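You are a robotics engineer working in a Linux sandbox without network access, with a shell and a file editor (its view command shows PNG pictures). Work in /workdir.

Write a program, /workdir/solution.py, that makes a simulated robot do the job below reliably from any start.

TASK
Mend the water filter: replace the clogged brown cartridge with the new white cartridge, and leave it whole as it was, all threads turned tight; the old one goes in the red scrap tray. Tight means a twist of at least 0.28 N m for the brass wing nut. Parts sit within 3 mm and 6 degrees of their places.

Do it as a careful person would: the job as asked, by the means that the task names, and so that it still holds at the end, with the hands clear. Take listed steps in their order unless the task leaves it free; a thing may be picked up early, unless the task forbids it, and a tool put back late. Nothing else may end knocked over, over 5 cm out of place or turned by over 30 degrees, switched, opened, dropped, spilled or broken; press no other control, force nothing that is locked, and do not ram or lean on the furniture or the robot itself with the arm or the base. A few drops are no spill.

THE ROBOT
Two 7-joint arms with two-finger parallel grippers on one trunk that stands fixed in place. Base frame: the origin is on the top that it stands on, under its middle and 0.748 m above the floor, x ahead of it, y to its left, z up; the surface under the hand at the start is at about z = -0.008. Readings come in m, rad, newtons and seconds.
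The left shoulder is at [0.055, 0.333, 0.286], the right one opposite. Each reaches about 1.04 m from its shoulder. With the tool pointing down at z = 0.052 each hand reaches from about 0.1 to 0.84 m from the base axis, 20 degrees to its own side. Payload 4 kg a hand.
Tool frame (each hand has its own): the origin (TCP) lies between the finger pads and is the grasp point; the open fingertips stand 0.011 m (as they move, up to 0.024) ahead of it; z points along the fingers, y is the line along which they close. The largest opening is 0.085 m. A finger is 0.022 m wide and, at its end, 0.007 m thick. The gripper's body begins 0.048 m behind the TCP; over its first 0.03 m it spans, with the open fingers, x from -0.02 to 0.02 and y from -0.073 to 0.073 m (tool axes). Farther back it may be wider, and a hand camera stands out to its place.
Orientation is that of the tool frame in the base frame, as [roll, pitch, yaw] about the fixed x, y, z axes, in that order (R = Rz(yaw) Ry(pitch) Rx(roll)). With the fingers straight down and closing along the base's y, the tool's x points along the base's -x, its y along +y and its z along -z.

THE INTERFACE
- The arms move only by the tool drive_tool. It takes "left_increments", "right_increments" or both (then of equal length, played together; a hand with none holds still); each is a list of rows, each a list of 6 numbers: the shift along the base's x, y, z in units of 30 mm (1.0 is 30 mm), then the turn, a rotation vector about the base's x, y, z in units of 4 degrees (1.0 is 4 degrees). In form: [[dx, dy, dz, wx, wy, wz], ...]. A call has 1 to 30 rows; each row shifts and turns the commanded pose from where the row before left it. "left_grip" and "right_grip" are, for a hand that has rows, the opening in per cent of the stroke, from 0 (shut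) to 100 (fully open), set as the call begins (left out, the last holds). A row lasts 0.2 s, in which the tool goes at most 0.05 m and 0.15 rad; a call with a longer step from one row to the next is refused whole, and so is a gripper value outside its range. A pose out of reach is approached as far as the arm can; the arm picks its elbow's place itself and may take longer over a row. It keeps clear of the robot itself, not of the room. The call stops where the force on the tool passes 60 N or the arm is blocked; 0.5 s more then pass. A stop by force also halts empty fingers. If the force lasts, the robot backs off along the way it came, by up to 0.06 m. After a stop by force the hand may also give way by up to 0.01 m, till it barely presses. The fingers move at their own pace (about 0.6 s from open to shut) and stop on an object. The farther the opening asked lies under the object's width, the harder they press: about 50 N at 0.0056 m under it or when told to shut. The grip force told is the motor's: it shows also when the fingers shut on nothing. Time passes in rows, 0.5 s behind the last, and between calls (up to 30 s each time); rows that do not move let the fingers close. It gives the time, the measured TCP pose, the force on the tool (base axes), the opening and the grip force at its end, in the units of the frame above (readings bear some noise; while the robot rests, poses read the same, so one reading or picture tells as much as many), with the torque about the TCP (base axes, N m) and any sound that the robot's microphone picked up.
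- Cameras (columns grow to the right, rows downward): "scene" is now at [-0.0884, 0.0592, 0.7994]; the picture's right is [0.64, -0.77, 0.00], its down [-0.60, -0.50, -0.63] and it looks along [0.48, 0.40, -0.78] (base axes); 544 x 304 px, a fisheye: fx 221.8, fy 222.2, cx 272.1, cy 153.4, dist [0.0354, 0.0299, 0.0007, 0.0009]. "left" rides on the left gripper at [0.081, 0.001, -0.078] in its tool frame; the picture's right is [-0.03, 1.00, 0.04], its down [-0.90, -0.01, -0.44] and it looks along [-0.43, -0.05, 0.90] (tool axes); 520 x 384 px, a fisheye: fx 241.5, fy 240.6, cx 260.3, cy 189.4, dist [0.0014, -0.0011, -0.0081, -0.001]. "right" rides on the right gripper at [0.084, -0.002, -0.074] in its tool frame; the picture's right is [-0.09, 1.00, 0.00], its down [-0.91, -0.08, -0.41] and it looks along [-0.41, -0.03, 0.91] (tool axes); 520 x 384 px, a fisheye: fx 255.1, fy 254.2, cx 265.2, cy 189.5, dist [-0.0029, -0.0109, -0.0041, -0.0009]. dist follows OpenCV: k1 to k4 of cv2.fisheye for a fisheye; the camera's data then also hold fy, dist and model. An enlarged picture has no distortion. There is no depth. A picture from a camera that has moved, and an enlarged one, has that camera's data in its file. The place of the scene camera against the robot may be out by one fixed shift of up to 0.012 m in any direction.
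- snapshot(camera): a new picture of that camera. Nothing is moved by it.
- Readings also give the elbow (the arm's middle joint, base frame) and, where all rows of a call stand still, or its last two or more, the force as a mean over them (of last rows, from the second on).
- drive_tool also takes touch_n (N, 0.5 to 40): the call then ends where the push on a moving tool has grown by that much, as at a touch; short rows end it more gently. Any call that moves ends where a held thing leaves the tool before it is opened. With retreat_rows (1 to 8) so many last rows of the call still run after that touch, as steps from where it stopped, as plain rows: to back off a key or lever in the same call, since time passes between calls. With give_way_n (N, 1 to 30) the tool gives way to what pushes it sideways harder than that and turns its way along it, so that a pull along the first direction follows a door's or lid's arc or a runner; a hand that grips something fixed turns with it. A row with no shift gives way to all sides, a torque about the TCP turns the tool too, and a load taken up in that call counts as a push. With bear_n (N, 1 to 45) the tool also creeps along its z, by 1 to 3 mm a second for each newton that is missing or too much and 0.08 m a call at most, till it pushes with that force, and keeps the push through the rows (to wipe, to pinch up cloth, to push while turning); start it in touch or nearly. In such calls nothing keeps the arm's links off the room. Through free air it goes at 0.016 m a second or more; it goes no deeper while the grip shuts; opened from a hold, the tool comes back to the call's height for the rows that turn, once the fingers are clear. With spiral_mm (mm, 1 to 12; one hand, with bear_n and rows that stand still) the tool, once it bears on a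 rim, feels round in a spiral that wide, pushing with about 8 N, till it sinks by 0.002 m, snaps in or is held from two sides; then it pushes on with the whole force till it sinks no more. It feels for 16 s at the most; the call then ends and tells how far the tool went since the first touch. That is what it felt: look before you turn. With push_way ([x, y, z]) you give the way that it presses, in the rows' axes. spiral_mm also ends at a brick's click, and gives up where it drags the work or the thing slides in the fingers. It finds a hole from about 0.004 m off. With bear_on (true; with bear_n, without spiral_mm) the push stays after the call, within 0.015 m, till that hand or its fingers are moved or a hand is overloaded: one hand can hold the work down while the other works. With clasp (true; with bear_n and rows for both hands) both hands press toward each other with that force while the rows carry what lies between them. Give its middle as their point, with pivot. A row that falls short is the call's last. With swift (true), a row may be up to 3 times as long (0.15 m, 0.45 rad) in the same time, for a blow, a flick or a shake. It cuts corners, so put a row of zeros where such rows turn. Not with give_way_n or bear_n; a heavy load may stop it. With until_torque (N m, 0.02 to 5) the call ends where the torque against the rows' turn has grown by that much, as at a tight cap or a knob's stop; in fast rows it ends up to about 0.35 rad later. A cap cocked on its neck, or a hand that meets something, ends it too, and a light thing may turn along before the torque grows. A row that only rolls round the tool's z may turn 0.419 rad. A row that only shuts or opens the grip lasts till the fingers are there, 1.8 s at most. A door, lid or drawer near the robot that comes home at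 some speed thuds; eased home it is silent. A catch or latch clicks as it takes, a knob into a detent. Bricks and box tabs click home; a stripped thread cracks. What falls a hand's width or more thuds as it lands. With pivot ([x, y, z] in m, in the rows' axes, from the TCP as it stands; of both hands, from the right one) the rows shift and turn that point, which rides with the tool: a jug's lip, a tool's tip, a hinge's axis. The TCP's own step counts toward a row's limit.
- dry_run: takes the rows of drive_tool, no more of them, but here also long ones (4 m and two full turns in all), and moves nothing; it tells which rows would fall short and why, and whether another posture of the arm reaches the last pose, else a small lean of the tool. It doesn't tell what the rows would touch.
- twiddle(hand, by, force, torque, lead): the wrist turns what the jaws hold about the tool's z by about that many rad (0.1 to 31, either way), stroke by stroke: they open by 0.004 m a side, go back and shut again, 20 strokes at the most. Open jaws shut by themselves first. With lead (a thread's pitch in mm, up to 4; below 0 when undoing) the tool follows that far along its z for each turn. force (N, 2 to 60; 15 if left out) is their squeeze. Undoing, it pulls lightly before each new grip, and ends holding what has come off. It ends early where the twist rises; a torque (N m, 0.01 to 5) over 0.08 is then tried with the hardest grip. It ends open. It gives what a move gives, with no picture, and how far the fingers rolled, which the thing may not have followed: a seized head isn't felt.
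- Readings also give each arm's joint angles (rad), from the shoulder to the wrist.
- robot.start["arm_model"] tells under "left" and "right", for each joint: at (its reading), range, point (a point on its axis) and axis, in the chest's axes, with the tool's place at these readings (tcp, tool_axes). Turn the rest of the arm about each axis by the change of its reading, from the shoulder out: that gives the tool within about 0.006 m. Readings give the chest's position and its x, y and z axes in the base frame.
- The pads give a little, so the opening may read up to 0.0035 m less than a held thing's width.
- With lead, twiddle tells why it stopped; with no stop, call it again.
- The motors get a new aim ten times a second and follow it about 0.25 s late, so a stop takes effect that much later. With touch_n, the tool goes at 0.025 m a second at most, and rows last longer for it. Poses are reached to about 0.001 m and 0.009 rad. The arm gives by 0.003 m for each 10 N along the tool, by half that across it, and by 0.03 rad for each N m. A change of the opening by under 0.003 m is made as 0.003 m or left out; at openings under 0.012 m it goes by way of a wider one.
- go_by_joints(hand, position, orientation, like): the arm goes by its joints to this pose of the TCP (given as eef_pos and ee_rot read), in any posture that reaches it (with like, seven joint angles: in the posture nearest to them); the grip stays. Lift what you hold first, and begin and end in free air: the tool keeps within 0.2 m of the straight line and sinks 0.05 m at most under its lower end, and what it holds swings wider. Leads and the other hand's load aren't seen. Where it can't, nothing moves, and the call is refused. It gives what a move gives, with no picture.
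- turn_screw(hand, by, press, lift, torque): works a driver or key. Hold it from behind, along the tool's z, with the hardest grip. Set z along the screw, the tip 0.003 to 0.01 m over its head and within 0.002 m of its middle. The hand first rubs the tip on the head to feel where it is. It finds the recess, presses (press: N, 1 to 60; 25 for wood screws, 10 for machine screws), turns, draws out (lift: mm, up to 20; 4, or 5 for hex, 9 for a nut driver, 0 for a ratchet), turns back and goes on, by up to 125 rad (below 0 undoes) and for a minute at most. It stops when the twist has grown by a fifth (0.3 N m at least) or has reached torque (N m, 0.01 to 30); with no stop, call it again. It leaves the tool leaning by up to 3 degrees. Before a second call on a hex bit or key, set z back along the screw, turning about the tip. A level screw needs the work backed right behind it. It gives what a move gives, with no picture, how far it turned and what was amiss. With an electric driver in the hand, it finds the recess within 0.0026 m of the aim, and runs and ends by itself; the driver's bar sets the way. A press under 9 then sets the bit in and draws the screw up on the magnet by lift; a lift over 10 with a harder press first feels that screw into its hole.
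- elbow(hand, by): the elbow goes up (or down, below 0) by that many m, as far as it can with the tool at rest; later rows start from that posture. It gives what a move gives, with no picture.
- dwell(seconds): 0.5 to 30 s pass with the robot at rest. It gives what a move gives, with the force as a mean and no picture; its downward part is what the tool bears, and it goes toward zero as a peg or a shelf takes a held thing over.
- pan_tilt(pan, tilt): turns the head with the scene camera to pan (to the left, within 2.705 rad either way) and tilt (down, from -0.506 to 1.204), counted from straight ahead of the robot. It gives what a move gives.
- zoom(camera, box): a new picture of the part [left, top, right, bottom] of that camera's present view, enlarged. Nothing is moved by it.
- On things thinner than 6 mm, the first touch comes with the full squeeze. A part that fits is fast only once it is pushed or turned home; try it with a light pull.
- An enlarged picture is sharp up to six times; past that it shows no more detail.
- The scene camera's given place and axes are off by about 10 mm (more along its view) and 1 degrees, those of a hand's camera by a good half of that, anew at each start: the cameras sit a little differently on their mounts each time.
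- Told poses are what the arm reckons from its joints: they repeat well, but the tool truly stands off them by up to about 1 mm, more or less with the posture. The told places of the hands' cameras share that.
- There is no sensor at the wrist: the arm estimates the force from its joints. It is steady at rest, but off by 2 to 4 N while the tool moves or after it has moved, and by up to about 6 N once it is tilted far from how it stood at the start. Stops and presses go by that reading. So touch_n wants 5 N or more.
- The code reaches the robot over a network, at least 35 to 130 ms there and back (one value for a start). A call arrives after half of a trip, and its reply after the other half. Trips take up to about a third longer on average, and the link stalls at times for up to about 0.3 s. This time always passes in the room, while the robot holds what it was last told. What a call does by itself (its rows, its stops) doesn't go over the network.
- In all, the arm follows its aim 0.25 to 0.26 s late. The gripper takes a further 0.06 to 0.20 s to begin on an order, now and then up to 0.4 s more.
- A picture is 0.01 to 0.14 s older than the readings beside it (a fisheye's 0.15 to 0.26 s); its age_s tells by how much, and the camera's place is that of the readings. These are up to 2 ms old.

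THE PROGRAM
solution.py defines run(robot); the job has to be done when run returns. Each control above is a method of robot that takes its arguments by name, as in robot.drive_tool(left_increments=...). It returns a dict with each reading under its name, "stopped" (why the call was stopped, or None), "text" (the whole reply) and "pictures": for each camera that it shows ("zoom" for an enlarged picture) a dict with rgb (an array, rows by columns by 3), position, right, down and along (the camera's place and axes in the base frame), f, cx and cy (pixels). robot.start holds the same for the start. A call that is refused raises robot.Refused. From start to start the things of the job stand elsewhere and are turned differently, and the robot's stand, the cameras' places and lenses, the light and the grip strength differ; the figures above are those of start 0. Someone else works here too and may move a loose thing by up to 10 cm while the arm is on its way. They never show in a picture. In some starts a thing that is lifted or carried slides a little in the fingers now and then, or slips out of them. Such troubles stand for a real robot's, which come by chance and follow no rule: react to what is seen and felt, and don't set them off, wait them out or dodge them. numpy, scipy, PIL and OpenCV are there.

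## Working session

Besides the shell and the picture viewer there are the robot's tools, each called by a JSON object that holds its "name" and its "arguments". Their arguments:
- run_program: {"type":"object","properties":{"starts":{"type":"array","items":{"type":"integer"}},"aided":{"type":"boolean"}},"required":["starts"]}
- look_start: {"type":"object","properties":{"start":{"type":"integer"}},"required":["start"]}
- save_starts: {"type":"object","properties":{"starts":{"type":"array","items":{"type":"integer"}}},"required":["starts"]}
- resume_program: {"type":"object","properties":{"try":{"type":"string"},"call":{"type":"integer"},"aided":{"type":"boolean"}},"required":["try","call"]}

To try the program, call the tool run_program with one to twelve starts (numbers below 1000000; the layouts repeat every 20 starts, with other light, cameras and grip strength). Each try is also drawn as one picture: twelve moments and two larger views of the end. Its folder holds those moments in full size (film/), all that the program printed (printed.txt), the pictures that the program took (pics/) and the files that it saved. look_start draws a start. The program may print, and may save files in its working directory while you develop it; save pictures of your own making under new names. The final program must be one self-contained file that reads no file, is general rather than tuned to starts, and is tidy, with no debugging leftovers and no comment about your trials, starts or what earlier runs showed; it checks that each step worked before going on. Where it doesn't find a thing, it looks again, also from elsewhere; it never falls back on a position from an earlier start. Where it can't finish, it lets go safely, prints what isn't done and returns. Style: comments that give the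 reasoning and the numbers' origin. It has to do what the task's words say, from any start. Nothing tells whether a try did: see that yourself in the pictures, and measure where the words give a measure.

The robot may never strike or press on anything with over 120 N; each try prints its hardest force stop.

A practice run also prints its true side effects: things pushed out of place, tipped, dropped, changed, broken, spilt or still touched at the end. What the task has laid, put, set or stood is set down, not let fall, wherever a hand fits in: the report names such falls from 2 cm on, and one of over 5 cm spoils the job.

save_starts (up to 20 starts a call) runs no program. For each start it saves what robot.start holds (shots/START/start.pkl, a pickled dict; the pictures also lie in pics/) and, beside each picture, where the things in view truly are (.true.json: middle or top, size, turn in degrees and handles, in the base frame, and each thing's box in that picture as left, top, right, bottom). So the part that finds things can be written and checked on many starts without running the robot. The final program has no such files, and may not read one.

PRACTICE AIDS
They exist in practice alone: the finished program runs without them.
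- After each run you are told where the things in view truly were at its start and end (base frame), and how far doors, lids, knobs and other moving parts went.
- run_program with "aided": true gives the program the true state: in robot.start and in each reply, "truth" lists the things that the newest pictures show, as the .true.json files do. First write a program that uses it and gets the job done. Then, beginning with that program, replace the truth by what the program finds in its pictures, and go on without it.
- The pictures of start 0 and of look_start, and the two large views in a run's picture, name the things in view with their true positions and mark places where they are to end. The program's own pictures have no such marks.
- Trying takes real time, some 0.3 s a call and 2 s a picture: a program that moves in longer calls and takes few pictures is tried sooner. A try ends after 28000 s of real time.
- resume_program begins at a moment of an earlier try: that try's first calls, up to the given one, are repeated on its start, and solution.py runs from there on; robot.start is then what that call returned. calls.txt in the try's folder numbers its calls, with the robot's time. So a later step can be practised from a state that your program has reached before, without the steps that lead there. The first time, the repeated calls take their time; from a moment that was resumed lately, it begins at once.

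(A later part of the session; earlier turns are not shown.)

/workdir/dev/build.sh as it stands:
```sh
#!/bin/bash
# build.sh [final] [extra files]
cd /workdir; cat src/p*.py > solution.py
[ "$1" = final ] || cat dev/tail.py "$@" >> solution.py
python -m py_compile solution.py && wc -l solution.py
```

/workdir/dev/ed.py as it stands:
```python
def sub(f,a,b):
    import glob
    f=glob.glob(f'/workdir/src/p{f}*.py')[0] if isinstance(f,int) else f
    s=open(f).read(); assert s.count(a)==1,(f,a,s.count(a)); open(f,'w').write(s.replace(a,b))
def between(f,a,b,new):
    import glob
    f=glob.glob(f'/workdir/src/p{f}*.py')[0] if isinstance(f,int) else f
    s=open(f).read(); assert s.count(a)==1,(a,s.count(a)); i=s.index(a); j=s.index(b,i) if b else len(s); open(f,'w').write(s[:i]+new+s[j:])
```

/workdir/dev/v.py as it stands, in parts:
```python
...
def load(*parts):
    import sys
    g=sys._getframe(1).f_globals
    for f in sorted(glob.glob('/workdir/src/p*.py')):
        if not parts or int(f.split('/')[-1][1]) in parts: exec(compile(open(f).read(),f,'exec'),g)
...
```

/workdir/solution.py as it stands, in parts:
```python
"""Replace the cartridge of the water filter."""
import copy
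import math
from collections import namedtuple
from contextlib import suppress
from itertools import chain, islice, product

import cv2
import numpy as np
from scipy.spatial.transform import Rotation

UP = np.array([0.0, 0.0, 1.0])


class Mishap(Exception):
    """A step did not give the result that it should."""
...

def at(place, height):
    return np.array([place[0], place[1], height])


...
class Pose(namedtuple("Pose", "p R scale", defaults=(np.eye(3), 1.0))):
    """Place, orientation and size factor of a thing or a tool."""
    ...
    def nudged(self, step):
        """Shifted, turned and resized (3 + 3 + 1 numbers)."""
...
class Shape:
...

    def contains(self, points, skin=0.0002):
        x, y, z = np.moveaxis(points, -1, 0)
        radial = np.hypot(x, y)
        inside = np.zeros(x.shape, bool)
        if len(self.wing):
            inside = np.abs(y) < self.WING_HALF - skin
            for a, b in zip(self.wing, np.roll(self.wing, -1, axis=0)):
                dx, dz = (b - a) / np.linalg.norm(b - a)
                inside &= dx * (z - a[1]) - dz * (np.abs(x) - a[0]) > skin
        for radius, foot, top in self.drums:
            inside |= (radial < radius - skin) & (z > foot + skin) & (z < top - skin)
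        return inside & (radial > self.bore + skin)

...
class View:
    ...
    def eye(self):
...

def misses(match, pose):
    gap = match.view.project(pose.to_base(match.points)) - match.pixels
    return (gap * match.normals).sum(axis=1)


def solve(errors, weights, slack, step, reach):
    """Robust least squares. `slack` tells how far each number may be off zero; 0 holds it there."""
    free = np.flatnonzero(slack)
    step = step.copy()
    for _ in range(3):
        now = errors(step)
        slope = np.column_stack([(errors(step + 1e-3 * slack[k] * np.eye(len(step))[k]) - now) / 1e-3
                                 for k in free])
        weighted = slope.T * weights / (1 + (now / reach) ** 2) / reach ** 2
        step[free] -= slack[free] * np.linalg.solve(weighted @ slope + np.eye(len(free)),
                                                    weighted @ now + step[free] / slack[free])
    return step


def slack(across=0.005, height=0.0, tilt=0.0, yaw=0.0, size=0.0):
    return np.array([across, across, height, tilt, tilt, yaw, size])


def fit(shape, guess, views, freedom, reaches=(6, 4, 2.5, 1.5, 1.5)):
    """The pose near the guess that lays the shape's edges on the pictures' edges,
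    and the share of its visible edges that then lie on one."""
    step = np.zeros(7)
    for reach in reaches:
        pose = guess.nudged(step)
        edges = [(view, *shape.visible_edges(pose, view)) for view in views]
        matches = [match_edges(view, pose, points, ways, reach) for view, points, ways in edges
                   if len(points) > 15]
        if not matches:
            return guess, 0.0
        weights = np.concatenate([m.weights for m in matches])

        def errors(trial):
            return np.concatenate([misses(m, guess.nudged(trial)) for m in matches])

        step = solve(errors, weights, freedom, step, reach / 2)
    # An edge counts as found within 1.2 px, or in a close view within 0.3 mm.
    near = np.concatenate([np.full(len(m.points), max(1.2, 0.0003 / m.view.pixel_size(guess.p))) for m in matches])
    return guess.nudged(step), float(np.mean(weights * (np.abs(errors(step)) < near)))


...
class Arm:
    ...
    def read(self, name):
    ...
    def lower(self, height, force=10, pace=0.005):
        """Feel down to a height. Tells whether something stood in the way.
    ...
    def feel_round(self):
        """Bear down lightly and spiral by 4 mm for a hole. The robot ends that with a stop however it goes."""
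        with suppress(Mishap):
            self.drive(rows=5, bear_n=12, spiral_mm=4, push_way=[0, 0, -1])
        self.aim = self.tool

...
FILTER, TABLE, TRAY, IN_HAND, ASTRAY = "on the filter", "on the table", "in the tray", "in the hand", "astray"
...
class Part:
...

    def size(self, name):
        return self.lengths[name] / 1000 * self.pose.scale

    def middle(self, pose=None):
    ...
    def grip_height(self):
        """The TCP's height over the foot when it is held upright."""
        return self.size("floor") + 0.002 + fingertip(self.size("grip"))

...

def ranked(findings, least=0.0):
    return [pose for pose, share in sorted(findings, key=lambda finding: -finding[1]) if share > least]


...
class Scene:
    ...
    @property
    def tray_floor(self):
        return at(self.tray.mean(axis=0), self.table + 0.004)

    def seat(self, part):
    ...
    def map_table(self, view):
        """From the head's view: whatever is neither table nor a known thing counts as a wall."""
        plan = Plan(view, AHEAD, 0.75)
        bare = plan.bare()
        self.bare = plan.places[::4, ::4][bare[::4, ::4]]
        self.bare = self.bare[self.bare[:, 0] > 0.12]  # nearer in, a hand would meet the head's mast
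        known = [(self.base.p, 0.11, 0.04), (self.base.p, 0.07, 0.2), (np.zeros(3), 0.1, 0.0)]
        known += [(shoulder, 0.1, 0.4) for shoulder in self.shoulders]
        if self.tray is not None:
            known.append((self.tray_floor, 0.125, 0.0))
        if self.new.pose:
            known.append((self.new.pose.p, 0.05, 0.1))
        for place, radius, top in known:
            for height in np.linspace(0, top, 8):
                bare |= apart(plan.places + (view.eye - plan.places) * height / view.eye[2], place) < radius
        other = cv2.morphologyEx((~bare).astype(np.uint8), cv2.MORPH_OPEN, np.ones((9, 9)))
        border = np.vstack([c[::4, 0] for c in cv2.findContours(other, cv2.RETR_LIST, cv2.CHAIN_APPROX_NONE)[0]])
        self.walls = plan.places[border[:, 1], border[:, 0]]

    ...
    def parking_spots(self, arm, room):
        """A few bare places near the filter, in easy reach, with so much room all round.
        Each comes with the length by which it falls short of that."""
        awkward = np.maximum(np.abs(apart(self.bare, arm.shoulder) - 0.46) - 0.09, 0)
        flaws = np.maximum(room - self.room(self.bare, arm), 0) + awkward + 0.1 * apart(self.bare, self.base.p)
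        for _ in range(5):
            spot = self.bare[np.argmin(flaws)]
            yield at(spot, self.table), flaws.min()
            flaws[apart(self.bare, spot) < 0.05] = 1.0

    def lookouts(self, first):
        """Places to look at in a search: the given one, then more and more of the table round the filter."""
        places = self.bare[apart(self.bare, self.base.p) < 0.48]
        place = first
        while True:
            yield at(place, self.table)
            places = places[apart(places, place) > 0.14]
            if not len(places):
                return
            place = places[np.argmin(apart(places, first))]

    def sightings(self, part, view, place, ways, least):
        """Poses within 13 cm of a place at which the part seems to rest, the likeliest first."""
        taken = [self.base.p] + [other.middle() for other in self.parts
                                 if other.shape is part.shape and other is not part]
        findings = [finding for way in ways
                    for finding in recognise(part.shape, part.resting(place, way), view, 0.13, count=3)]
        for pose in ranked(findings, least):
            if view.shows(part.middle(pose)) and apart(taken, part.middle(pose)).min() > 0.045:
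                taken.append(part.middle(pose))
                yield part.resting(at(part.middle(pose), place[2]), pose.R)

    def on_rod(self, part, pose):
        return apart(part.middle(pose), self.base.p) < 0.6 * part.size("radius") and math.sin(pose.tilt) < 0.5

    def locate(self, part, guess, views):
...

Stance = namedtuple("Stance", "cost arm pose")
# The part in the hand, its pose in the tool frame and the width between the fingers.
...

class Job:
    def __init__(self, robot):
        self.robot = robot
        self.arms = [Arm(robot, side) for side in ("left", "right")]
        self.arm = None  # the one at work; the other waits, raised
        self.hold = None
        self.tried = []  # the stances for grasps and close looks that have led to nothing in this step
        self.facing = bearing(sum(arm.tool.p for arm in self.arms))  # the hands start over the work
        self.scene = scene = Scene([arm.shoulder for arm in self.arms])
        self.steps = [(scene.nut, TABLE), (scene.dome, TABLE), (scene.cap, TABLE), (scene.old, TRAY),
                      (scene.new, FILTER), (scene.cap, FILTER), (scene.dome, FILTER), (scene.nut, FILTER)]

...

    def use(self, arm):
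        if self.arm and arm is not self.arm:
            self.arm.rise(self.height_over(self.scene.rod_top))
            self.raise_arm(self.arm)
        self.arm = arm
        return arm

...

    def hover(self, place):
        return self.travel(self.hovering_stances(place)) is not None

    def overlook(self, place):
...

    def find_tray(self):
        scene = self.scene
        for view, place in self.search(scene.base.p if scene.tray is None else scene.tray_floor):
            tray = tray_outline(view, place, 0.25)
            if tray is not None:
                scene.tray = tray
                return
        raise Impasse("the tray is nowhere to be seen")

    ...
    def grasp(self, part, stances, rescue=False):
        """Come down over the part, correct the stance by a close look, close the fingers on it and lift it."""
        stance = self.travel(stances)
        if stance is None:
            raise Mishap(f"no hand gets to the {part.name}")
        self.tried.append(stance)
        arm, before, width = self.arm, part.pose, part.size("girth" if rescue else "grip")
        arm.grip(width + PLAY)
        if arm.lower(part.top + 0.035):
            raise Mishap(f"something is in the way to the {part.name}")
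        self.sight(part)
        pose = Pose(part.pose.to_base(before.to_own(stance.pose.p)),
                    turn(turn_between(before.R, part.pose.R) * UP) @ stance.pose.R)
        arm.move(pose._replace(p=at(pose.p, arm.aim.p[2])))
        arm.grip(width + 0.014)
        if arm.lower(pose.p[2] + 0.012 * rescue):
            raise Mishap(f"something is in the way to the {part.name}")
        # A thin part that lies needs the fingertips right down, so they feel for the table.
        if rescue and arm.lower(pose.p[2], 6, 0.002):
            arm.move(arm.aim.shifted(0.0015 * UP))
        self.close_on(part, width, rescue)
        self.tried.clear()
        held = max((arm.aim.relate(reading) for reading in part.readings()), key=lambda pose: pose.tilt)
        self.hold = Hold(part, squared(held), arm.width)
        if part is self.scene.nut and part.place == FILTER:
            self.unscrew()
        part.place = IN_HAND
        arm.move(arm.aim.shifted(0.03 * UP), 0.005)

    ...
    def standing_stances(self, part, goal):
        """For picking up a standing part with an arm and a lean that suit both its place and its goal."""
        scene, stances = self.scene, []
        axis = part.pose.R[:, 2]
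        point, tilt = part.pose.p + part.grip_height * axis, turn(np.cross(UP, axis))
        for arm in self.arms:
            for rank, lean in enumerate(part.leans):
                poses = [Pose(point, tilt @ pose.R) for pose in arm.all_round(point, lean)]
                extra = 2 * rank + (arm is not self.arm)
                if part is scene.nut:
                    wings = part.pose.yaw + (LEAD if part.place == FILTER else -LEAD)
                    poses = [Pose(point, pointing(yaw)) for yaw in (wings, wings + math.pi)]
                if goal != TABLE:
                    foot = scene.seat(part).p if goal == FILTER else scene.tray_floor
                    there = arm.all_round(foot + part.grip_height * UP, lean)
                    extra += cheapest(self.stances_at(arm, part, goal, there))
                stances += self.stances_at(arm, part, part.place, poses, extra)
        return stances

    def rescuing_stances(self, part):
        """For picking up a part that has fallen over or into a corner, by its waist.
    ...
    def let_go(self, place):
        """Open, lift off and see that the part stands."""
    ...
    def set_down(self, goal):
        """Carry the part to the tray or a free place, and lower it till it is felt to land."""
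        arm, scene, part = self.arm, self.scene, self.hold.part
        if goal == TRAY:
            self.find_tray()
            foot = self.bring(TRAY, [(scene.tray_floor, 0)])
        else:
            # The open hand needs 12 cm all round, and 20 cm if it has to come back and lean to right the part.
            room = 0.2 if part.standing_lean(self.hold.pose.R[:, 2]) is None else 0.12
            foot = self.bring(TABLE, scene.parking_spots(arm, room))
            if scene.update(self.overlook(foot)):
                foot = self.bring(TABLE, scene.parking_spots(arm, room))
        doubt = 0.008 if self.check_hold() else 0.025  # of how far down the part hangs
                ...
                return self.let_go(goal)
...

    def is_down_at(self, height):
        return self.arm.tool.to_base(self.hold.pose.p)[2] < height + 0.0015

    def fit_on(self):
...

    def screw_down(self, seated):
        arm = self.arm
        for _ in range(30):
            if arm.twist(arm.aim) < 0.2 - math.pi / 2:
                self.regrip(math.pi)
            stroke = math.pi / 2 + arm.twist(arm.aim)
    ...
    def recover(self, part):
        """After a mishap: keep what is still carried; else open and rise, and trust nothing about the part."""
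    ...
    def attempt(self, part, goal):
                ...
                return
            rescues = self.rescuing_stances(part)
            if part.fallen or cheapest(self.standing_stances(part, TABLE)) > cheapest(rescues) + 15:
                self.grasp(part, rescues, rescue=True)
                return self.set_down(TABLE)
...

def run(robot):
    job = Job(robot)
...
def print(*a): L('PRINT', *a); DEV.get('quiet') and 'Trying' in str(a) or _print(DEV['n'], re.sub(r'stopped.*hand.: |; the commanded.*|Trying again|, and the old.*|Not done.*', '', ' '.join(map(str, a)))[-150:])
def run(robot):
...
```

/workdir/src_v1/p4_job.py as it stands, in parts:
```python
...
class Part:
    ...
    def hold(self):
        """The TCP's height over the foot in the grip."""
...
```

View /workdir/pics/m.png

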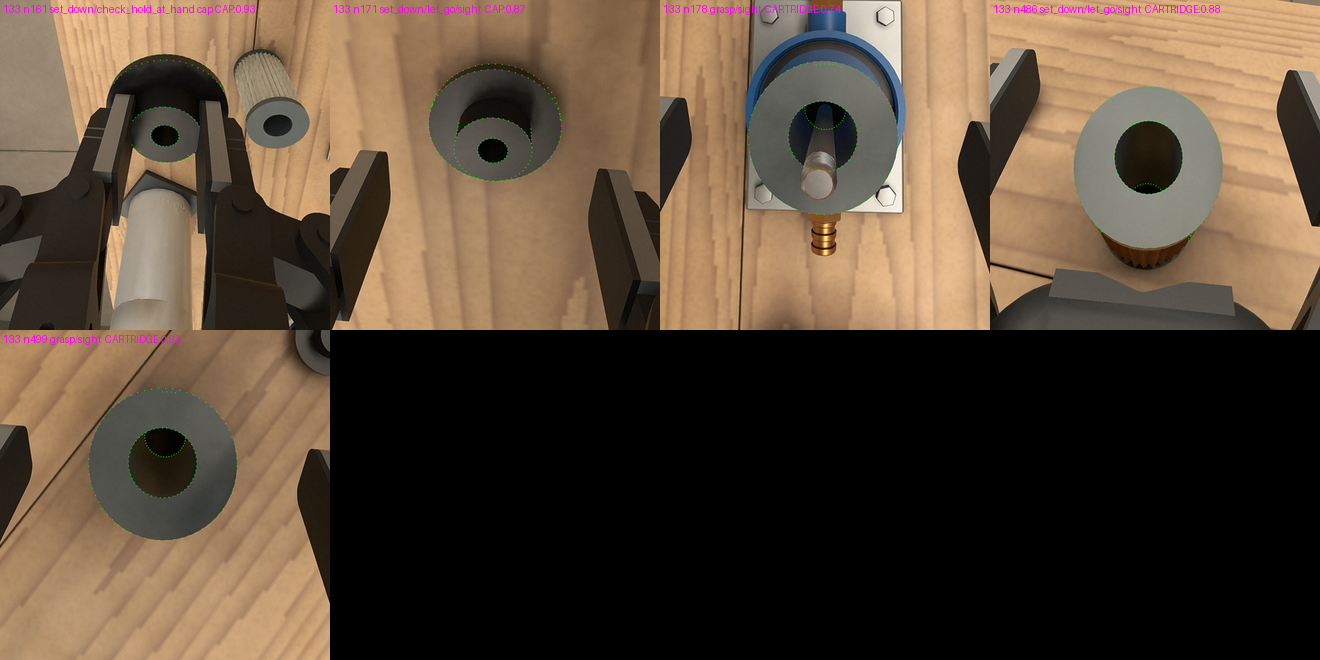

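```bash
cd /workdir/dev && cat > e.py <<'E'
from ed import *
import glob
sub(0,'"""Replace the cartridge of the water filter."""','''"""Replace the cartridge of the water filter.

The filter is a stack on a threaded rod: cartridge, sealing cap, dome, wing nut. The program

1. finds the filter, the tray and the new cartridge with the head's camera and measures them with a hand's;
2. unscrews the nut and stands it, the dome and the cap on free places of the table;
3. stands the old cartridge in the tray;
4. slides the new cartridge, the cap and the dome over the rod, and screws the nut down till its twist reads tight.

Parts are found by fitting the edges of their known shapes to enlarged pictures, since light and colours vary.
Each part is looked at just before it is taken, again in the hand, and once more after it is let go. One that
has been moved or has slipped out is searched for, stood up if it lies, and taken again.

Lengths are in m and angles in rad, in the base frame, unless something else is said.
"""''')
sub(0,'''def at(place, height):
''','''def at(place, height):
    """The point at this height over a place."""
''')
sub(1,'''    def contains(self, points, skin=0.0002):
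''','''    def contains(self, points, skin=0.0002):
        """Which points lie deeper in the part than its skin; those on its own edges don't."""
''')
sub(1,'''def misses(match, pose):
''','''def misses(match, pose):
    """How many pixels each model point lies off its edge."""
''')
sub(1,'''def slack(across=0.005, height=0.0, tilt=0.0, yaw=0.0, size=0.0):
''','''def slack(across=0.005, height=0.0, tilt=0.0, yaw=0.0, size=0.0):
    """How far a guessed pose may be off, in the order of Pose.nudged."""
''')
s=open(glob.glob('/workdir/src/p1*.py')[0]).read(); i=s.index('def solve('); k=s.index('def slack(')
open(glob.glob('/workdir/src/p1*.py')[0],'w').write(s[:i]+s[i:k].replace('slack','freedom')+s[k:])
sub(1,'''        step[free] -= freedom[free] * np.linalg.solve(weighted @ slope + np.eye(len(free)),
                                                    weighted''','''        step[free] -= freedom[free] * np.linalg.solve(weighted @ slope + np.eye(len(free)),
                                                      weighted''')
sub(1,'''    and the share of its visible edges that then lie on one."""''','''    and the share of its visible edges that then lie on one. Edges are sought within ever fewer pixels."""''')
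sub(4,'''def ranked(findings, least=0.0):
''','''def ranked(findings, least=0.0):
    """The poses of such pairs that reach a share, the best first."""
''')
sub(4,'''    def size(self, name):
''','''    def size(self, name):
        """One of its lengths, in m and at its true size."""
''')
sub(4,'''        """The TCP's height over the foot when it is held upright."""''','''        """The TCP's height over the foot when it is held upright, with the fingertips 2 mm clear."""''')
sub(4,'''    def tray_floor(self):
''','''    def tray_floor(self):
        """The middle of it; the tray is 4 mm thick."""
''')
sub(4,'''        known = [(self.base.p, 0.11, 0.04)''','''        # Place, radius and top of the filter's plate and stack, the mast's foot, the arms, the tray and the cartridge.
        # Each covers the cells that it hides from the head.
        known = [(self.base.p, 0.11, 0.04)''')
sub(4,'''        Each comes with the length by which it falls short of that."""
''','''        Each comes with the length by which it falls short of that.

        From 37 to 55 cm off its shoulder a hand can turn and lean most freely."""
''')
sub(4,'''then more and more of the table round the filter."""''','''then more and more of the table round the filter.

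        A view takes in 13 cm to each side. Beyond 48 cm the hands would come near the room's furniture."""''')
sub(4,'''at which the part seems to rest, the likeliest first."""''','''at which the part seems to rest, the likeliest first.

        The filter and the part's twin have edges like its own, so their places are left out."""''')
sub(4,'''    def on_rod(self, part, pose):
''','''    def on_rod(self, part, pose):
        """Whether the rod runs through the part, which may hang askew on it."""
''')
sub(5,'''Stance = namedtuple(''','''# A pose that an arm could take up, with a cost that tells how much speaks against it.
Stance = namedtuple(''')
sub(5,'''class Job:
''','''class Job:
    """The repair, done with one arm at a time."""

''')
sub(5,'''    def use(self, arm):
''','''    def use(self, arm):
        """Hand the work over to an arm, or to none; the one that had it goes up."""
''')
sub(5,'''    def hover(self, place):
''','''    def hover(self, place):
        """Tells whether a camera gets there."""
''')
sub(5,'''    def find_tray(self):
''','''    def find_tray(self):
        """With a hand camera, beginning where it was last seen."""
''')
sub(5,'''        """Come down over the part, correct the stance by a close look, close the fingers on it and lift it."""''',
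'''        """Come down over the part, correct the stance by a close look, close the fingers on it and lift it.

        After that look, 7 mm on each side is play enough, and lets the fingers in beside other things."""''')
sub(5,'''        """For picking up a standing part with an arm and a lean that suit both its place and its goal."""''',
'''        """For picking up a standing part with an arm and a lean that suit both its place and its goal.

        The nut is taken by its hub, between the wings; the other parts are round and are taken from any side."""''')
sub(5,'''        """Carry the part to the tray or a free place, and lower it till it is felt to land."""''',
'''        """Carry the part to the tray or a free place, and lower it till it is felt to land.

        If it lands too early or not at all, it is kept, and that place no longer counts as free."""''')
sub(5,'''    def is_down_at(self, height):
''','''    def is_down_at(self, height):
        """Whether the held part's foot has come within 1.5 mm of a height: half of what the task allows."""
''')
sub(5,'''    def screw_down(self, seated):
''','''    def screw_down(self, seated):
        """In strokes of half a turn, following the thread down to the TCP's height on a seated nut.

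        A stroke ends early at 0.4 N m, well over what a reading may be off; the twist is then measured."""
''')
sub(5,'''            rescues = self.rescuing_stances(part)
''','''            rescues = self.rescuing_stances(part)
            # Costs that differ by over 15 mean that the usual grasp would brush something and a rescue would not.
''')
between(5,'''        with suppress(Mishap):
            if self.hold:
                self.recover(''','''def run(robot):''','''        troubles = Mishap, self.robot.Refused
        with suppress(*troubles):
            if self.hold:
                self.recover(self.hold.part)
            if self.hold:
                self.set_down(TABLE)
        with suppress(*troubles):
            if self.hold:
                self.arm.lower(self.scene.table)
                self.let_go(ASTRAY)
        with suppress(*troubles):
            self.use(None)


''')
fs=sorted(glob.glob('/workdir/src/p*.py'))
for f in fs: 
    s=open(f).read().strip('\n'); open(f,'w').write(s+('\n' if f==fs[-1] else '\n\n\n'))
E
python e.py; cd ..; dev/build.sh final; awk 'length>120{print FILENAME":"FNR": "length}' solution.py; python -m pyflakes solution.py 2>&1 | head; python -m pycodestyle --max-line-length=120 solution.py 2>&1 | head; python - <<'E'
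import ast,re
s=open('/workdir/solution.py').read(); t=ast.parse(s)
names=set()
for n in ast.walk(t):
    if isinstance(n,(ast.FunctionDef,ast.ClassDef)): names.add(n.name)
    if isinstance(n,ast.Name) and isinstance(n.ctx,ast.Store): names.add(n.id)
    if isinstance(n,ast.alias): names.add(n.asname or n.name)
print([n for n in names if len(re.findall(r'\b'+n+r'\b',s))<2])
E
grep -nE "truth|start [0-9]|trial|debug" solution.py
```

```text
1662 solution.py
python3.13: No module named pyflakes
python3.13: No module named pycodestyle
[]
375:        def errors(trial):
376:            return np.concatenate([misses(m, guess.nudged(trial)) for m in matches])
```

```bash
cd /workdir && ls && wc -l src/*.py solution.py && grep -n "trial" solution.py
```

```text
__pycache__
dev
mont.py
pics
runs
shots
solution.py
src
src_v1
src_v2
src_v3
start0
tab.py
tab2.py
   112 src/p0_head.py
   300 src/p1_vision.py
    71 src/p2_survey.py
   246 src/p3_arm.py
   306 src/p4_scene.py
   627 src/p5_job.py
  1662 solution.py
  3324 total
375:        def errors(trial):
376:            return np.concatenate([misses(m, guess.nudged(trial)) for m in matches])
```

```bash
cd /workdir && sed -n 1,420p solution.py
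```

```text
"""Replace the cartridge of the water filter.

The filter is a stack on a threaded rod: cartridge, sealing cap, dome, wing nut. The program

1. finds the filter, the tray and the new cartridge with the head's camera and measures them with a hand's;
2. unscrews the nut and stands it, the dome and the cap on free places of the table;
3. stands the old cartridge in the tray;
4. slides the new cartridge, the cap and the dome over the rod, and screws the nut down till its twist reads tight.

Parts are found by fitting the edges of their known shapes to enlarged pictures, since light and colours vary.
Each part is looked at just before it is taken, again in the hand, and once more after it is let go. One that
has been moved or has slipped out is searched for, stood up if it lies, and taken again.

Lengths are in m and angles in rad, in the base frame, unless something else is said.
"""
import copy
import math
from collections import namedtuple
from contextlib import suppress
from itertools import chain, islice, product

import cv2
import numpy as np
from scipy.spatial.transform import Rotation

UP = np.array([0.0, 0.0, 1.0])


class Mishap(Exception):
    """A step did not give the result that it should."""


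class Shortfall(Mishap):
    """An arm could not follow its rows."""


class Impasse(Exception):
    """Trying again would not help."""


def turn(vector):
    """The rotation matrix of a rotation vector."""
    return cv2.Rodrigues(np.asarray(vector, float))[0]


def turn_between(start, end):
    """The rotation vector, in base axes, that takes one orientation to another."""
    return Rotation.from_matrix(end @ start.T).as_rotvec()


def at(place, height):
    """The point at this height over a place."""
    return np.array([place[0], place[1], height])


def apart(a, b):
    """Distance seen from above."""
    return np.linalg.norm(np.asarray(a)[..., :2] - np.asarray(b)[..., :2], axis=-1)


def bearing(vector):
    return math.atan2(vector[1], vector[0])


def heading(angle):
    return np.array([math.cos(angle), math.sin(angle), 0.0])


def wrap(angle, period=2 * math.pi):
    return (angle + period / 2) % period - period / 2


class Pose(namedtuple("Pose", "p R scale", defaults=(np.eye(3), 1.0))):
    """Place, orientation and size factor of a thing or a tool."""

    @property
    def yaw(self):
        return bearing(self.R[:, 0])

    @property
    def tilt(self):
        """The angle between its own z and the vertical."""
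        return math.acos(np.clip(self.R[2, 2], -1, 1))

    def to_base(self, points):
        return self.p + self.scale * np.asarray(points) @ self.R.T

    def to_own(self, points):
        return (np.asarray(points) - self.p) @ self.R / self.scale

    def carry(self, rider):
        """The base pose of something whose pose is given in this one's frame."""
        return Pose(self.to_base(rider.p), self.R @ rider.R, rider.scale)

    def relate(self, other):
        """Another pose in this one's frame."""
        return Pose(self.to_own(other.p), self.R.T @ other.R, other.scale)

    def shifted(self, shift):
        return self._replace(p=self.p + shift)

    def nudged(self, step):
        """Shifted, turned and resized (3 + 3 + 1 numbers)."""
        return Pose(self.p + step[:3], turn(step[3:6]) @ self.R, self.scale + step[6])


def fingertip(width):
    """How far the fingertips stand ahead of the TCP: they swing on 57.5 mm links,
    which gives the stated 11 mm when open and 24 mm when shut."""
    return math.sqrt(0.0575 ** 2 - (width / 2 - 0.0057) ** 2) - 0.033


# ---------------------------------------------------------------- shapes

def points_on(lines, eye):
    """Points along straight edges, about 1 mm apart as the eye sees them, and their directions."""
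    points, ways = [], []
    for a, b in np.reshape(lines, (-1, 2, 3)):
        seen_length = np.linalg.norm(np.cross(b - a, eye - a)) / np.linalg.norm(eye - a)
        count = min(int(seen_length / 0.001), 20)
        points += [a + (k + 0.5) / count * (b - a) for k in range(count)]
        ways += [(b - a) / np.linalg.norm(b - a)] * count
    return np.reshape(points, (-1, 3)), np.reshape(ways, (-1, 3))


class Shape:
    """The edges of a turned part, with z along its axis and the origin in its foot.

    drums: (radius, foot, top) of the solid cylinders, which have outlines and hide things;
    rings: (radius, height) of the round edges; bore: the radius of the hole through it;
    wing: corners (x, z) of a wing plate. The numbers are given in mm and kept in m.
    """
    WING_HALF = 0.0018

    def __init__(self, drums, rings, bore=0, wing=()):
        self.bore = bore / 1000
        self.drums = np.reshape(drums, (-1, 3)) / 1000
        self.rings = np.reshape(rings, (-1, 2)) / 1000
        self.wing = np.reshape(wing, (-1, 2)) / 1000

    def edges(self, eye):
        """Points on all edges and outlines for an eye at this place, and their directions."""
        points, ways = [], []
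        for radius, height in self.rings:
            a = np.linspace(0, 2 * math.pi, int(np.clip(radius * 4000, 24, 64)), endpoint=False)
            points.append(np.c_[radius * np.cos(a), radius * np.sin(a), np.full_like(a, height)])
            ways.append(np.c_[-np.sin(a), np.cos(a), np.zeros_like(a)])
        lines = []
        for radius, foot, top in self.drums:
            if math.hypot(*eye[:2]) > 1.2 * radius:
                graze = math.acos(radius / math.hypot(*eye[:2]))
                for side in (graze, -graze):
                    spot = radius * heading(bearing(eye) + side)
                    lines.append((at(spot, foot), at(spot, top)))
        for side in (1, -1):
            near, far = ([np.array([side * x, y, z]) for x, z in self.wing]
                         for y in (self.WING_HALF, -self.WING_HALF))
            lines += [*zip(near, near[1:]), *zip(far, far[1:]), *zip(near[1:-1], far[1:-1])]
        straight = points_on(lines, eye)
        return np.vstack([*points, straight[0]]), np.vstack([*ways, straight[1]])

    def extent(self, pose, way):
        """How far the part reaches from its origin in a direction of the base frame."""
        x, y, z = pose.scale * way @ pose.R
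        rims = [(0, 0), *self.rings, *self.drums[:, :2], *self.drums[:, ::2]]
        return max([radius * math.hypot(x, y) + height * z for radius, height in rims]
                   + [out * abs(x) + self.WING_HALF * abs(y) + height * z for out, height in self.wing])

    def contains(self, points, skin=0.0002):
        """Which points lie deeper in the part than its skin; those on its own edges don't."""
        x, y, z = np.moveaxis(points, -1, 0)
        radial = np.hypot(x, y)
        inside = np.zeros(x.shape, bool)
        if len(self.wing):
            inside = np.abs(y) < self.WING_HALF - skin
            for a, b in zip(self.wing, np.roll(self.wing, -1, axis=0)):
                dx, dz = (b - a) / np.linalg.norm(b - a)
                inside &= dx * (z - a[1]) - dz * (np.abs(x) - a[0]) > skin
        for radius, foot, top in self.drums:
            inside |= (radial < radius - skin) & (z > foot + skin) & (z < top - skin)
        return inside & (radial > self.bore + skin)

    def own_edges(self, eye):
        """The edges that the part doesn't hide itself, found by walking from each to the eye."""
        points, ways = self.edges(eye)
        rays = (eye - points) / np.linalg.norm(eye - points, axis=1, keepdims=True)
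        seen = ~self.contains(points + np.geomspace(0.0005, 0.1, 30)[:, None, None] * rays).any(axis=0)
        return points[seen], ways[seen]

    def visible_edges(self, pose, view):
        points, ways = self.own_edges(pose.to_own(view.eye))
        seen = view.shows(pose.to_base(points))
        return points[seen], ways[seen]


class Pads:
    """The outline of the two finger pads as their own hand's camera sees it, in the tool frame."""

    def __init__(self, width):
        self.width = width

    def own_edges(self, eye):
        # A pad is 21.7 x 6.55 x 37.2 mm. Its tip has corners of radius 4.7 mm, so the
        # line of sight grazes it 1.7 mm behind the tip and 1 mm inside its edge.
        tip, half, lines = fingertip(self.width), 0.01085, []
        inner = self.width / 2 - 0.00017
        outer = inner + 0.00655
        for side in (1, -1):
            lines.append(np.array([[(-half, inner, -0.034), (-half, inner, -0.007)],
                                   [(-0.006, inner, 0), (0.006, inner, 0)],
                                   [(0.0098, inner + 0.0005, -0.0017), (0.0098, outer - 0.001, -0.0017)],
                                   [(half, outer, -0.005), (half, outer, -0.012)],
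                                   [(-half, inner + 0.0003, -0.0372), (-half, inner + 0.0014, -0.0372)]])
                         * [1, side, 1] + tip * UP)
        return points_on(lines, eye)

    @staticmethod
    def visible_edges(pose, view):
        return Pads(view.width).own_edges(pose.to_own(view.eye))


# ---------------------------------------------------------------- pictures

FAINT = 3.0  # grey levels a pixel: an edge this weak is hardly told from grain and counts half


def edge_directions(rgb):
    """For each pixel, cosine and sine of twice the angle across the edge there; both are 0 where there is none."""
    gy, gx = np.gradient(cv2.GaussianBlur(rgb, (0, 0), 1.0), axis=(0, 1))
    xx, xy, yy = (gx * gx).sum(axis=2), (gx * gy).sum(axis=2), (gy * gy).sum(axis=2)
    return cv2.GaussianBlur(np.dstack([xx - yy, 2 * xy]) / (xx + yy + (2 * FAINT) ** 2)[..., None], (0, 0), 1.0)


def sample(image, pixels):
    """The image's values at an array of (column, row) places, two-dimensional itself."""
    return cv2.remap(image, pixels.astype(np.float32), None, cv2.INTER_LINEAR)


def camera_of(picture):
    return Pose(np.array(picture["position"]), np.column_stack([picture[k] for k in ("right", "down", "along")]))


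def enlarge(robot, name, lens, own, radius):
    """A view of the ball of this radius round a point given in the camera's own axes.

    `lens` is a full picture of that camera. Its fisheye is taken as ideal, which is
    near enough to choose the box; boxes under 88 px would pass the sixfold limit."""
    rows, columns = lens["rgb"].shape[:2]
    half = int(np.clip(lens["f"] * math.atan(radius / np.linalg.norm(own)), 44, rows // 2 - 8))
    middle = [lens["cx"], lens["cy"]] + lens["f"] * math.atan2(math.hypot(*own[:2]), own[2]) * heading(bearing(own))[:2]
    column, row = (int(v) for v in np.clip(middle, half, [columns - half, rows - half]))
    reply = robot.zoom(camera=name, box=[column - half, row - half, column + half, row + half])
    return View(reply["pictures"]["zoom"])


class View:
    """An enlarged (so undistorted) picture with its camera, and the hand that it rides on."""

    def __init__(self, picture):
        self.rgb = np.asarray(picture["rgb"], np.float32)
        self.edges = edge_directions(self.rgb)
        self.focal = picture["f"]
        self.centre = np.array([picture["cx"], picture["cy"]])
        self.camera = camera_of(picture)
        self.tool = self.width = None

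    @property
    def eye(self):
        return self.camera.p

    def project(self, points):
        own = self.camera.to_own(points)
        return self.centre + self.focal * own[..., :2] / np.maximum(own[..., 2:], 0.001)

    def normals(self, points, ways):
        """Unit vectors in the picture across edges that run through the points."""
        along = self.project(points + 0.0001 * ways) - self.project(points)
        return along[..., ::-1] * [1, -1] / (np.linalg.norm(along, axis=-1, keepdims=True) + 1e-12)

    def pixel_size(self, point):
        return self.camera.to_own(point)[2] / self.focal

    def reduced(self, point, pixel_size):
        """The same view with pixels that are this large at a point, or as they are if they are larger."""
        small, factor = copy.copy(self), min(self.pixel_size(point) / pixel_size, 1.0)
        small.rgb = cv2.resize(self.rgb, None, fx=factor, fy=factor, interpolation=cv2.INTER_AREA)
        small.edges = edge_directions(small.rgb)
        small.focal, small.centre = factor * self.focal, factor * (self.centre + 0.5) - 0.5
        return small

    def shows(self, points):
        """Which points lie in the picture and not behind the camera's own fingers or palm."""
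        pixels = self.project(points)
        shown = ((pixels > 4) & (pixels < np.array(self.rgb.shape[1::-1]) - 5)).all(axis=-1)
        if self.tool is None:
            return shown
        eye, own = self.tool.to_own(self.eye), self.tool.to_own(points)
        tip, pad = fingertip(self.width), self.width / 2
        # The line of sight is tested where it crosses planes through the hand's thickness.
        for x in (-0.019, -0.011, -0.005, 0.0, 0.005, 0.011, 0.019):
            share = (eye[0] - x) / np.maximum(eye[0] - own[..., :1], 1e-6)
            _, y, z = np.moveaxis(eye + share * (own - eye), -1, 0)
            y = np.abs(y)
            hand = (z < -0.046) | (z < tip - 0.04) & (y > pad)
            if abs(x) < 0.012:
                hand |= (z < tip + 0.001) & (y > pad - 0.001) & (y < pad + 0.009 + 0.6 * (tip - z))
            shown &= ~(hand & (share[..., 0] < 1))
        return shown


# ---------------------------------------------------------------- fitting shapes to pictures

# Model points (own frame), the edge pixels found for them, the normals there, how well each counts.
Match = namedtuple("Match", "view points pixels normals weights")


def match_edges(view, pose, points, ways, reach):
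    """For each model point, the likeliest edge within about `reach` pixels across its line."""
    places = pose.to_base(points)
    pixels, normals = view.project(places), view.normals(places, ways @ pose.R.T)
    offsets = np.arange(-math.ceil(2 * reach) - 3, math.ceil(2 * reach) + 4)
    strip = pixels[:, None] + offsets[:, None] * normals[:, None]
    along = (normals[:, ::-1] * [1, -1])[:, None]
    # Averaging along the edge calms the grain and blurs edges that run another way.
    colours = np.array([sample(view.rgb, strip + k * along) for k in (-3, -1.5, 0, 1.5, 3)])
    across = np.linalg.norm(np.gradient(colours.mean(axis=0), axis=1), axis=2)
    askew = np.linalg.norm(colours[3:].mean(axis=0) - colours[:2].mean(axis=0), axis=2) / 4.5
    before, here, after = across[:, :-2], across[:, 1:-1], across[:, 2:]
    strength = np.maximum(here - 1.5 * askew[:, 1:-1], 0) * ((here >= before) & (here > after))
    nearness = np.exp(-0.5 * (offsets[1:-1] / reach) ** 2)
    best = np.arange(len(points)), np.argmax(np.sqrt(strength) * nearness, axis=1)
    peak = 0.5 * (after[best] - before[best]) / np.maximum(2 * here[best] - before[best] - after[best], 1e-6)
    found = pixels + (offsets[1:-1][best[1]] + np.clip(peak, -1, 1))[:, None] * normals
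    return Match(view, points, found, normals, strength[best] ** 2 / (strength[best] ** 2 + FAINT ** 2))


def misses(match, pose):
    """How many pixels each model point lies off its edge."""
    gap = match.view.project(pose.to_base(match.points)) - match.pixels
    return (gap * match.normals).sum(axis=1)


def solve(errors, weights, freedom, step, reach):
    """Robust least squares. `freedom` tells how far each number may be off zero; 0 holds it there."""
    free = np.flatnonzero(freedom)
    step = step.copy()
    for _ in range(3):
        now = errors(step)
        slope = np.column_stack([(errors(step + 1e-3 * freedom[k] * np.eye(len(step))[k]) - now) / 1e-3
                                 for k in free])
        weighted = slope.T * weights / (1 + (now / reach) ** 2) / reach ** 2
        step[free] -= freedom[free] * np.linalg.solve(weighted @ slope + np.eye(len(free)),
                                                      weighted @ now + step[free] / freedom[free])
    return step


def slack(across=0.005, height=0.0, tilt=0.0, yaw=0.0, size=0.0):
    """How far a guessed pose may be off, in the order of Pose.nudged."""
    return np.array([across, across, height, tilt, tilt, yaw, size])


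def fit(shape, guess, views, freedom, reaches=(6, 4, 2.5, 1.5, 1.5)):
    """The pose near the guess that lays the shape's edges on the pictures' edges,
    and the share of its visible edges that then lie on one. Edges are sought within ever fewer pixels."""
    step = np.zeros(7)
    for reach in reaches:
        pose = guess.nudged(step)
        edges = [(view, *shape.visible_edges(pose, view)) for view in views]
        matches = [match_edges(view, pose, points, ways, reach) for view, points, ways in edges
                   if len(points) > 15]
        if not matches:
            return guess, 0.0
        weights = np.concatenate([m.weights for m in matches])

        def errors(trial):
            return np.concatenate([misses(m, guess.nudged(trial)) for m in matches])

        step = solve(errors, weights, freedom, step, reach / 2)
    # An edge counts as found within 1.2 px, or in a close view within 0.3 mm.
    near = np.concatenate([np.full(len(m.points), max(1.2, 0.0003 / m.view.pixel_size(guess.p))) for m in matches])
    return guess.nudged(step), float(np.mean(weights * (np.abs(errors(step)) < near)))


def likeness(shape, pose, view, shifts):
    """A score for each of a grid of small shifts of the pose. A model point counts +1 on an edge
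    of its own direction and -1 on one across it, so that wood grain and clutter average out."""
    points, ways = (array[::2] for array in shape.own_edges(pose.to_own(view.eye)))
    points = pose.to_base(points)
    x, y, z = np.moveaxis(shifts @ view.camera.R, -1, 0).astype(np.float32)
    score = np.zeros(x.shape)
    for (px, py, pz), (nx, ny) in zip(view.camera.to_own(points).tolist(), view.normals(points, ways @ pose.R.T)):
        zoom = float(view.focal) / np.maximum(z + pz, 0.001)
        columns, rows = (x + px) * zoom + float(view.centre[0]), (y + py) * zoom + float(view.centre[1])
        score += cv2.remap(view.edges, columns, rows, cv2.INTER_LINEAR) @ np.float32([nx * nx - ny * ny, 2 * nx * ny])
    return score / len(points)


def candidates(shape, guess, view, span, count=5):
    """The best places for the shape within `span` of the guess, at the guess's height."""
    cell = max(2 * view.pixel_size(guess.p), span / 100)
    steps = np.arange(-span, span + cell, cell)
    shifts = np.dstack([*np.meshgrid(steps, steps), np.zeros((len(steps),) * 2)])
    score = np.zeros(shifts.shape[:2])
    # Outlines change with the line of sight, so they are worked out anew for each tile.
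    tiles = np.array_split(np.arange(len(steps)), math.ceil(2 * span / (0.3 * np.linalg.norm(view.eye - guess.p))))
    for tile in (np.ix_(rows, columns) for rows in tiles for columns in tiles):
        middle = shifts[tile].mean(axis=(0, 1))
        score[tile] = likeness(shape, guess.shifted(middle), view, shifts[tile] - middle)
    peaks = np.argwhere(score >= cv2.dilate(score, np.ones((7, 7))))
    return [guess.shifted(shifts[k]) for k in sorted(map(tuple, peaks), key=lambda k: -score[k])[:count]]


# ---------------------------------------------------------------- the parts

# Sizes in mm, measured on the parts; all of them are multiplied by the size factor found on the spot.
CARTRIDGE = Shape([(27, 0, 2.5), (26, 2.5, 89.5), (27, 89.5, 92)], [(27, 92), (12.4, 92), (27, 0), (12.4, 0)], 12.4)
CAP = Shape([(11, 0, 8), (22, 8, 12), (12, 12, 24)], [(22, 12), (22, 8), (12, 24), (4.6, 24), (11, 0), (4.6, 0)])
DOME = Shape([(40.3, 0, 117), (17, 117, 135)], [(17, 135), (4.6, 135), (17, 117), (40.6, 117), (40.3, 0)])
HUB = Shape([(8.5, 0, 11)], [(8.5, 11), (4.3, 11)])
NUT = Shape([(8.5, 0, 11)], [(8.5, 11), (4.3, 11), (8.5, 0), (4.3, 0)],
```

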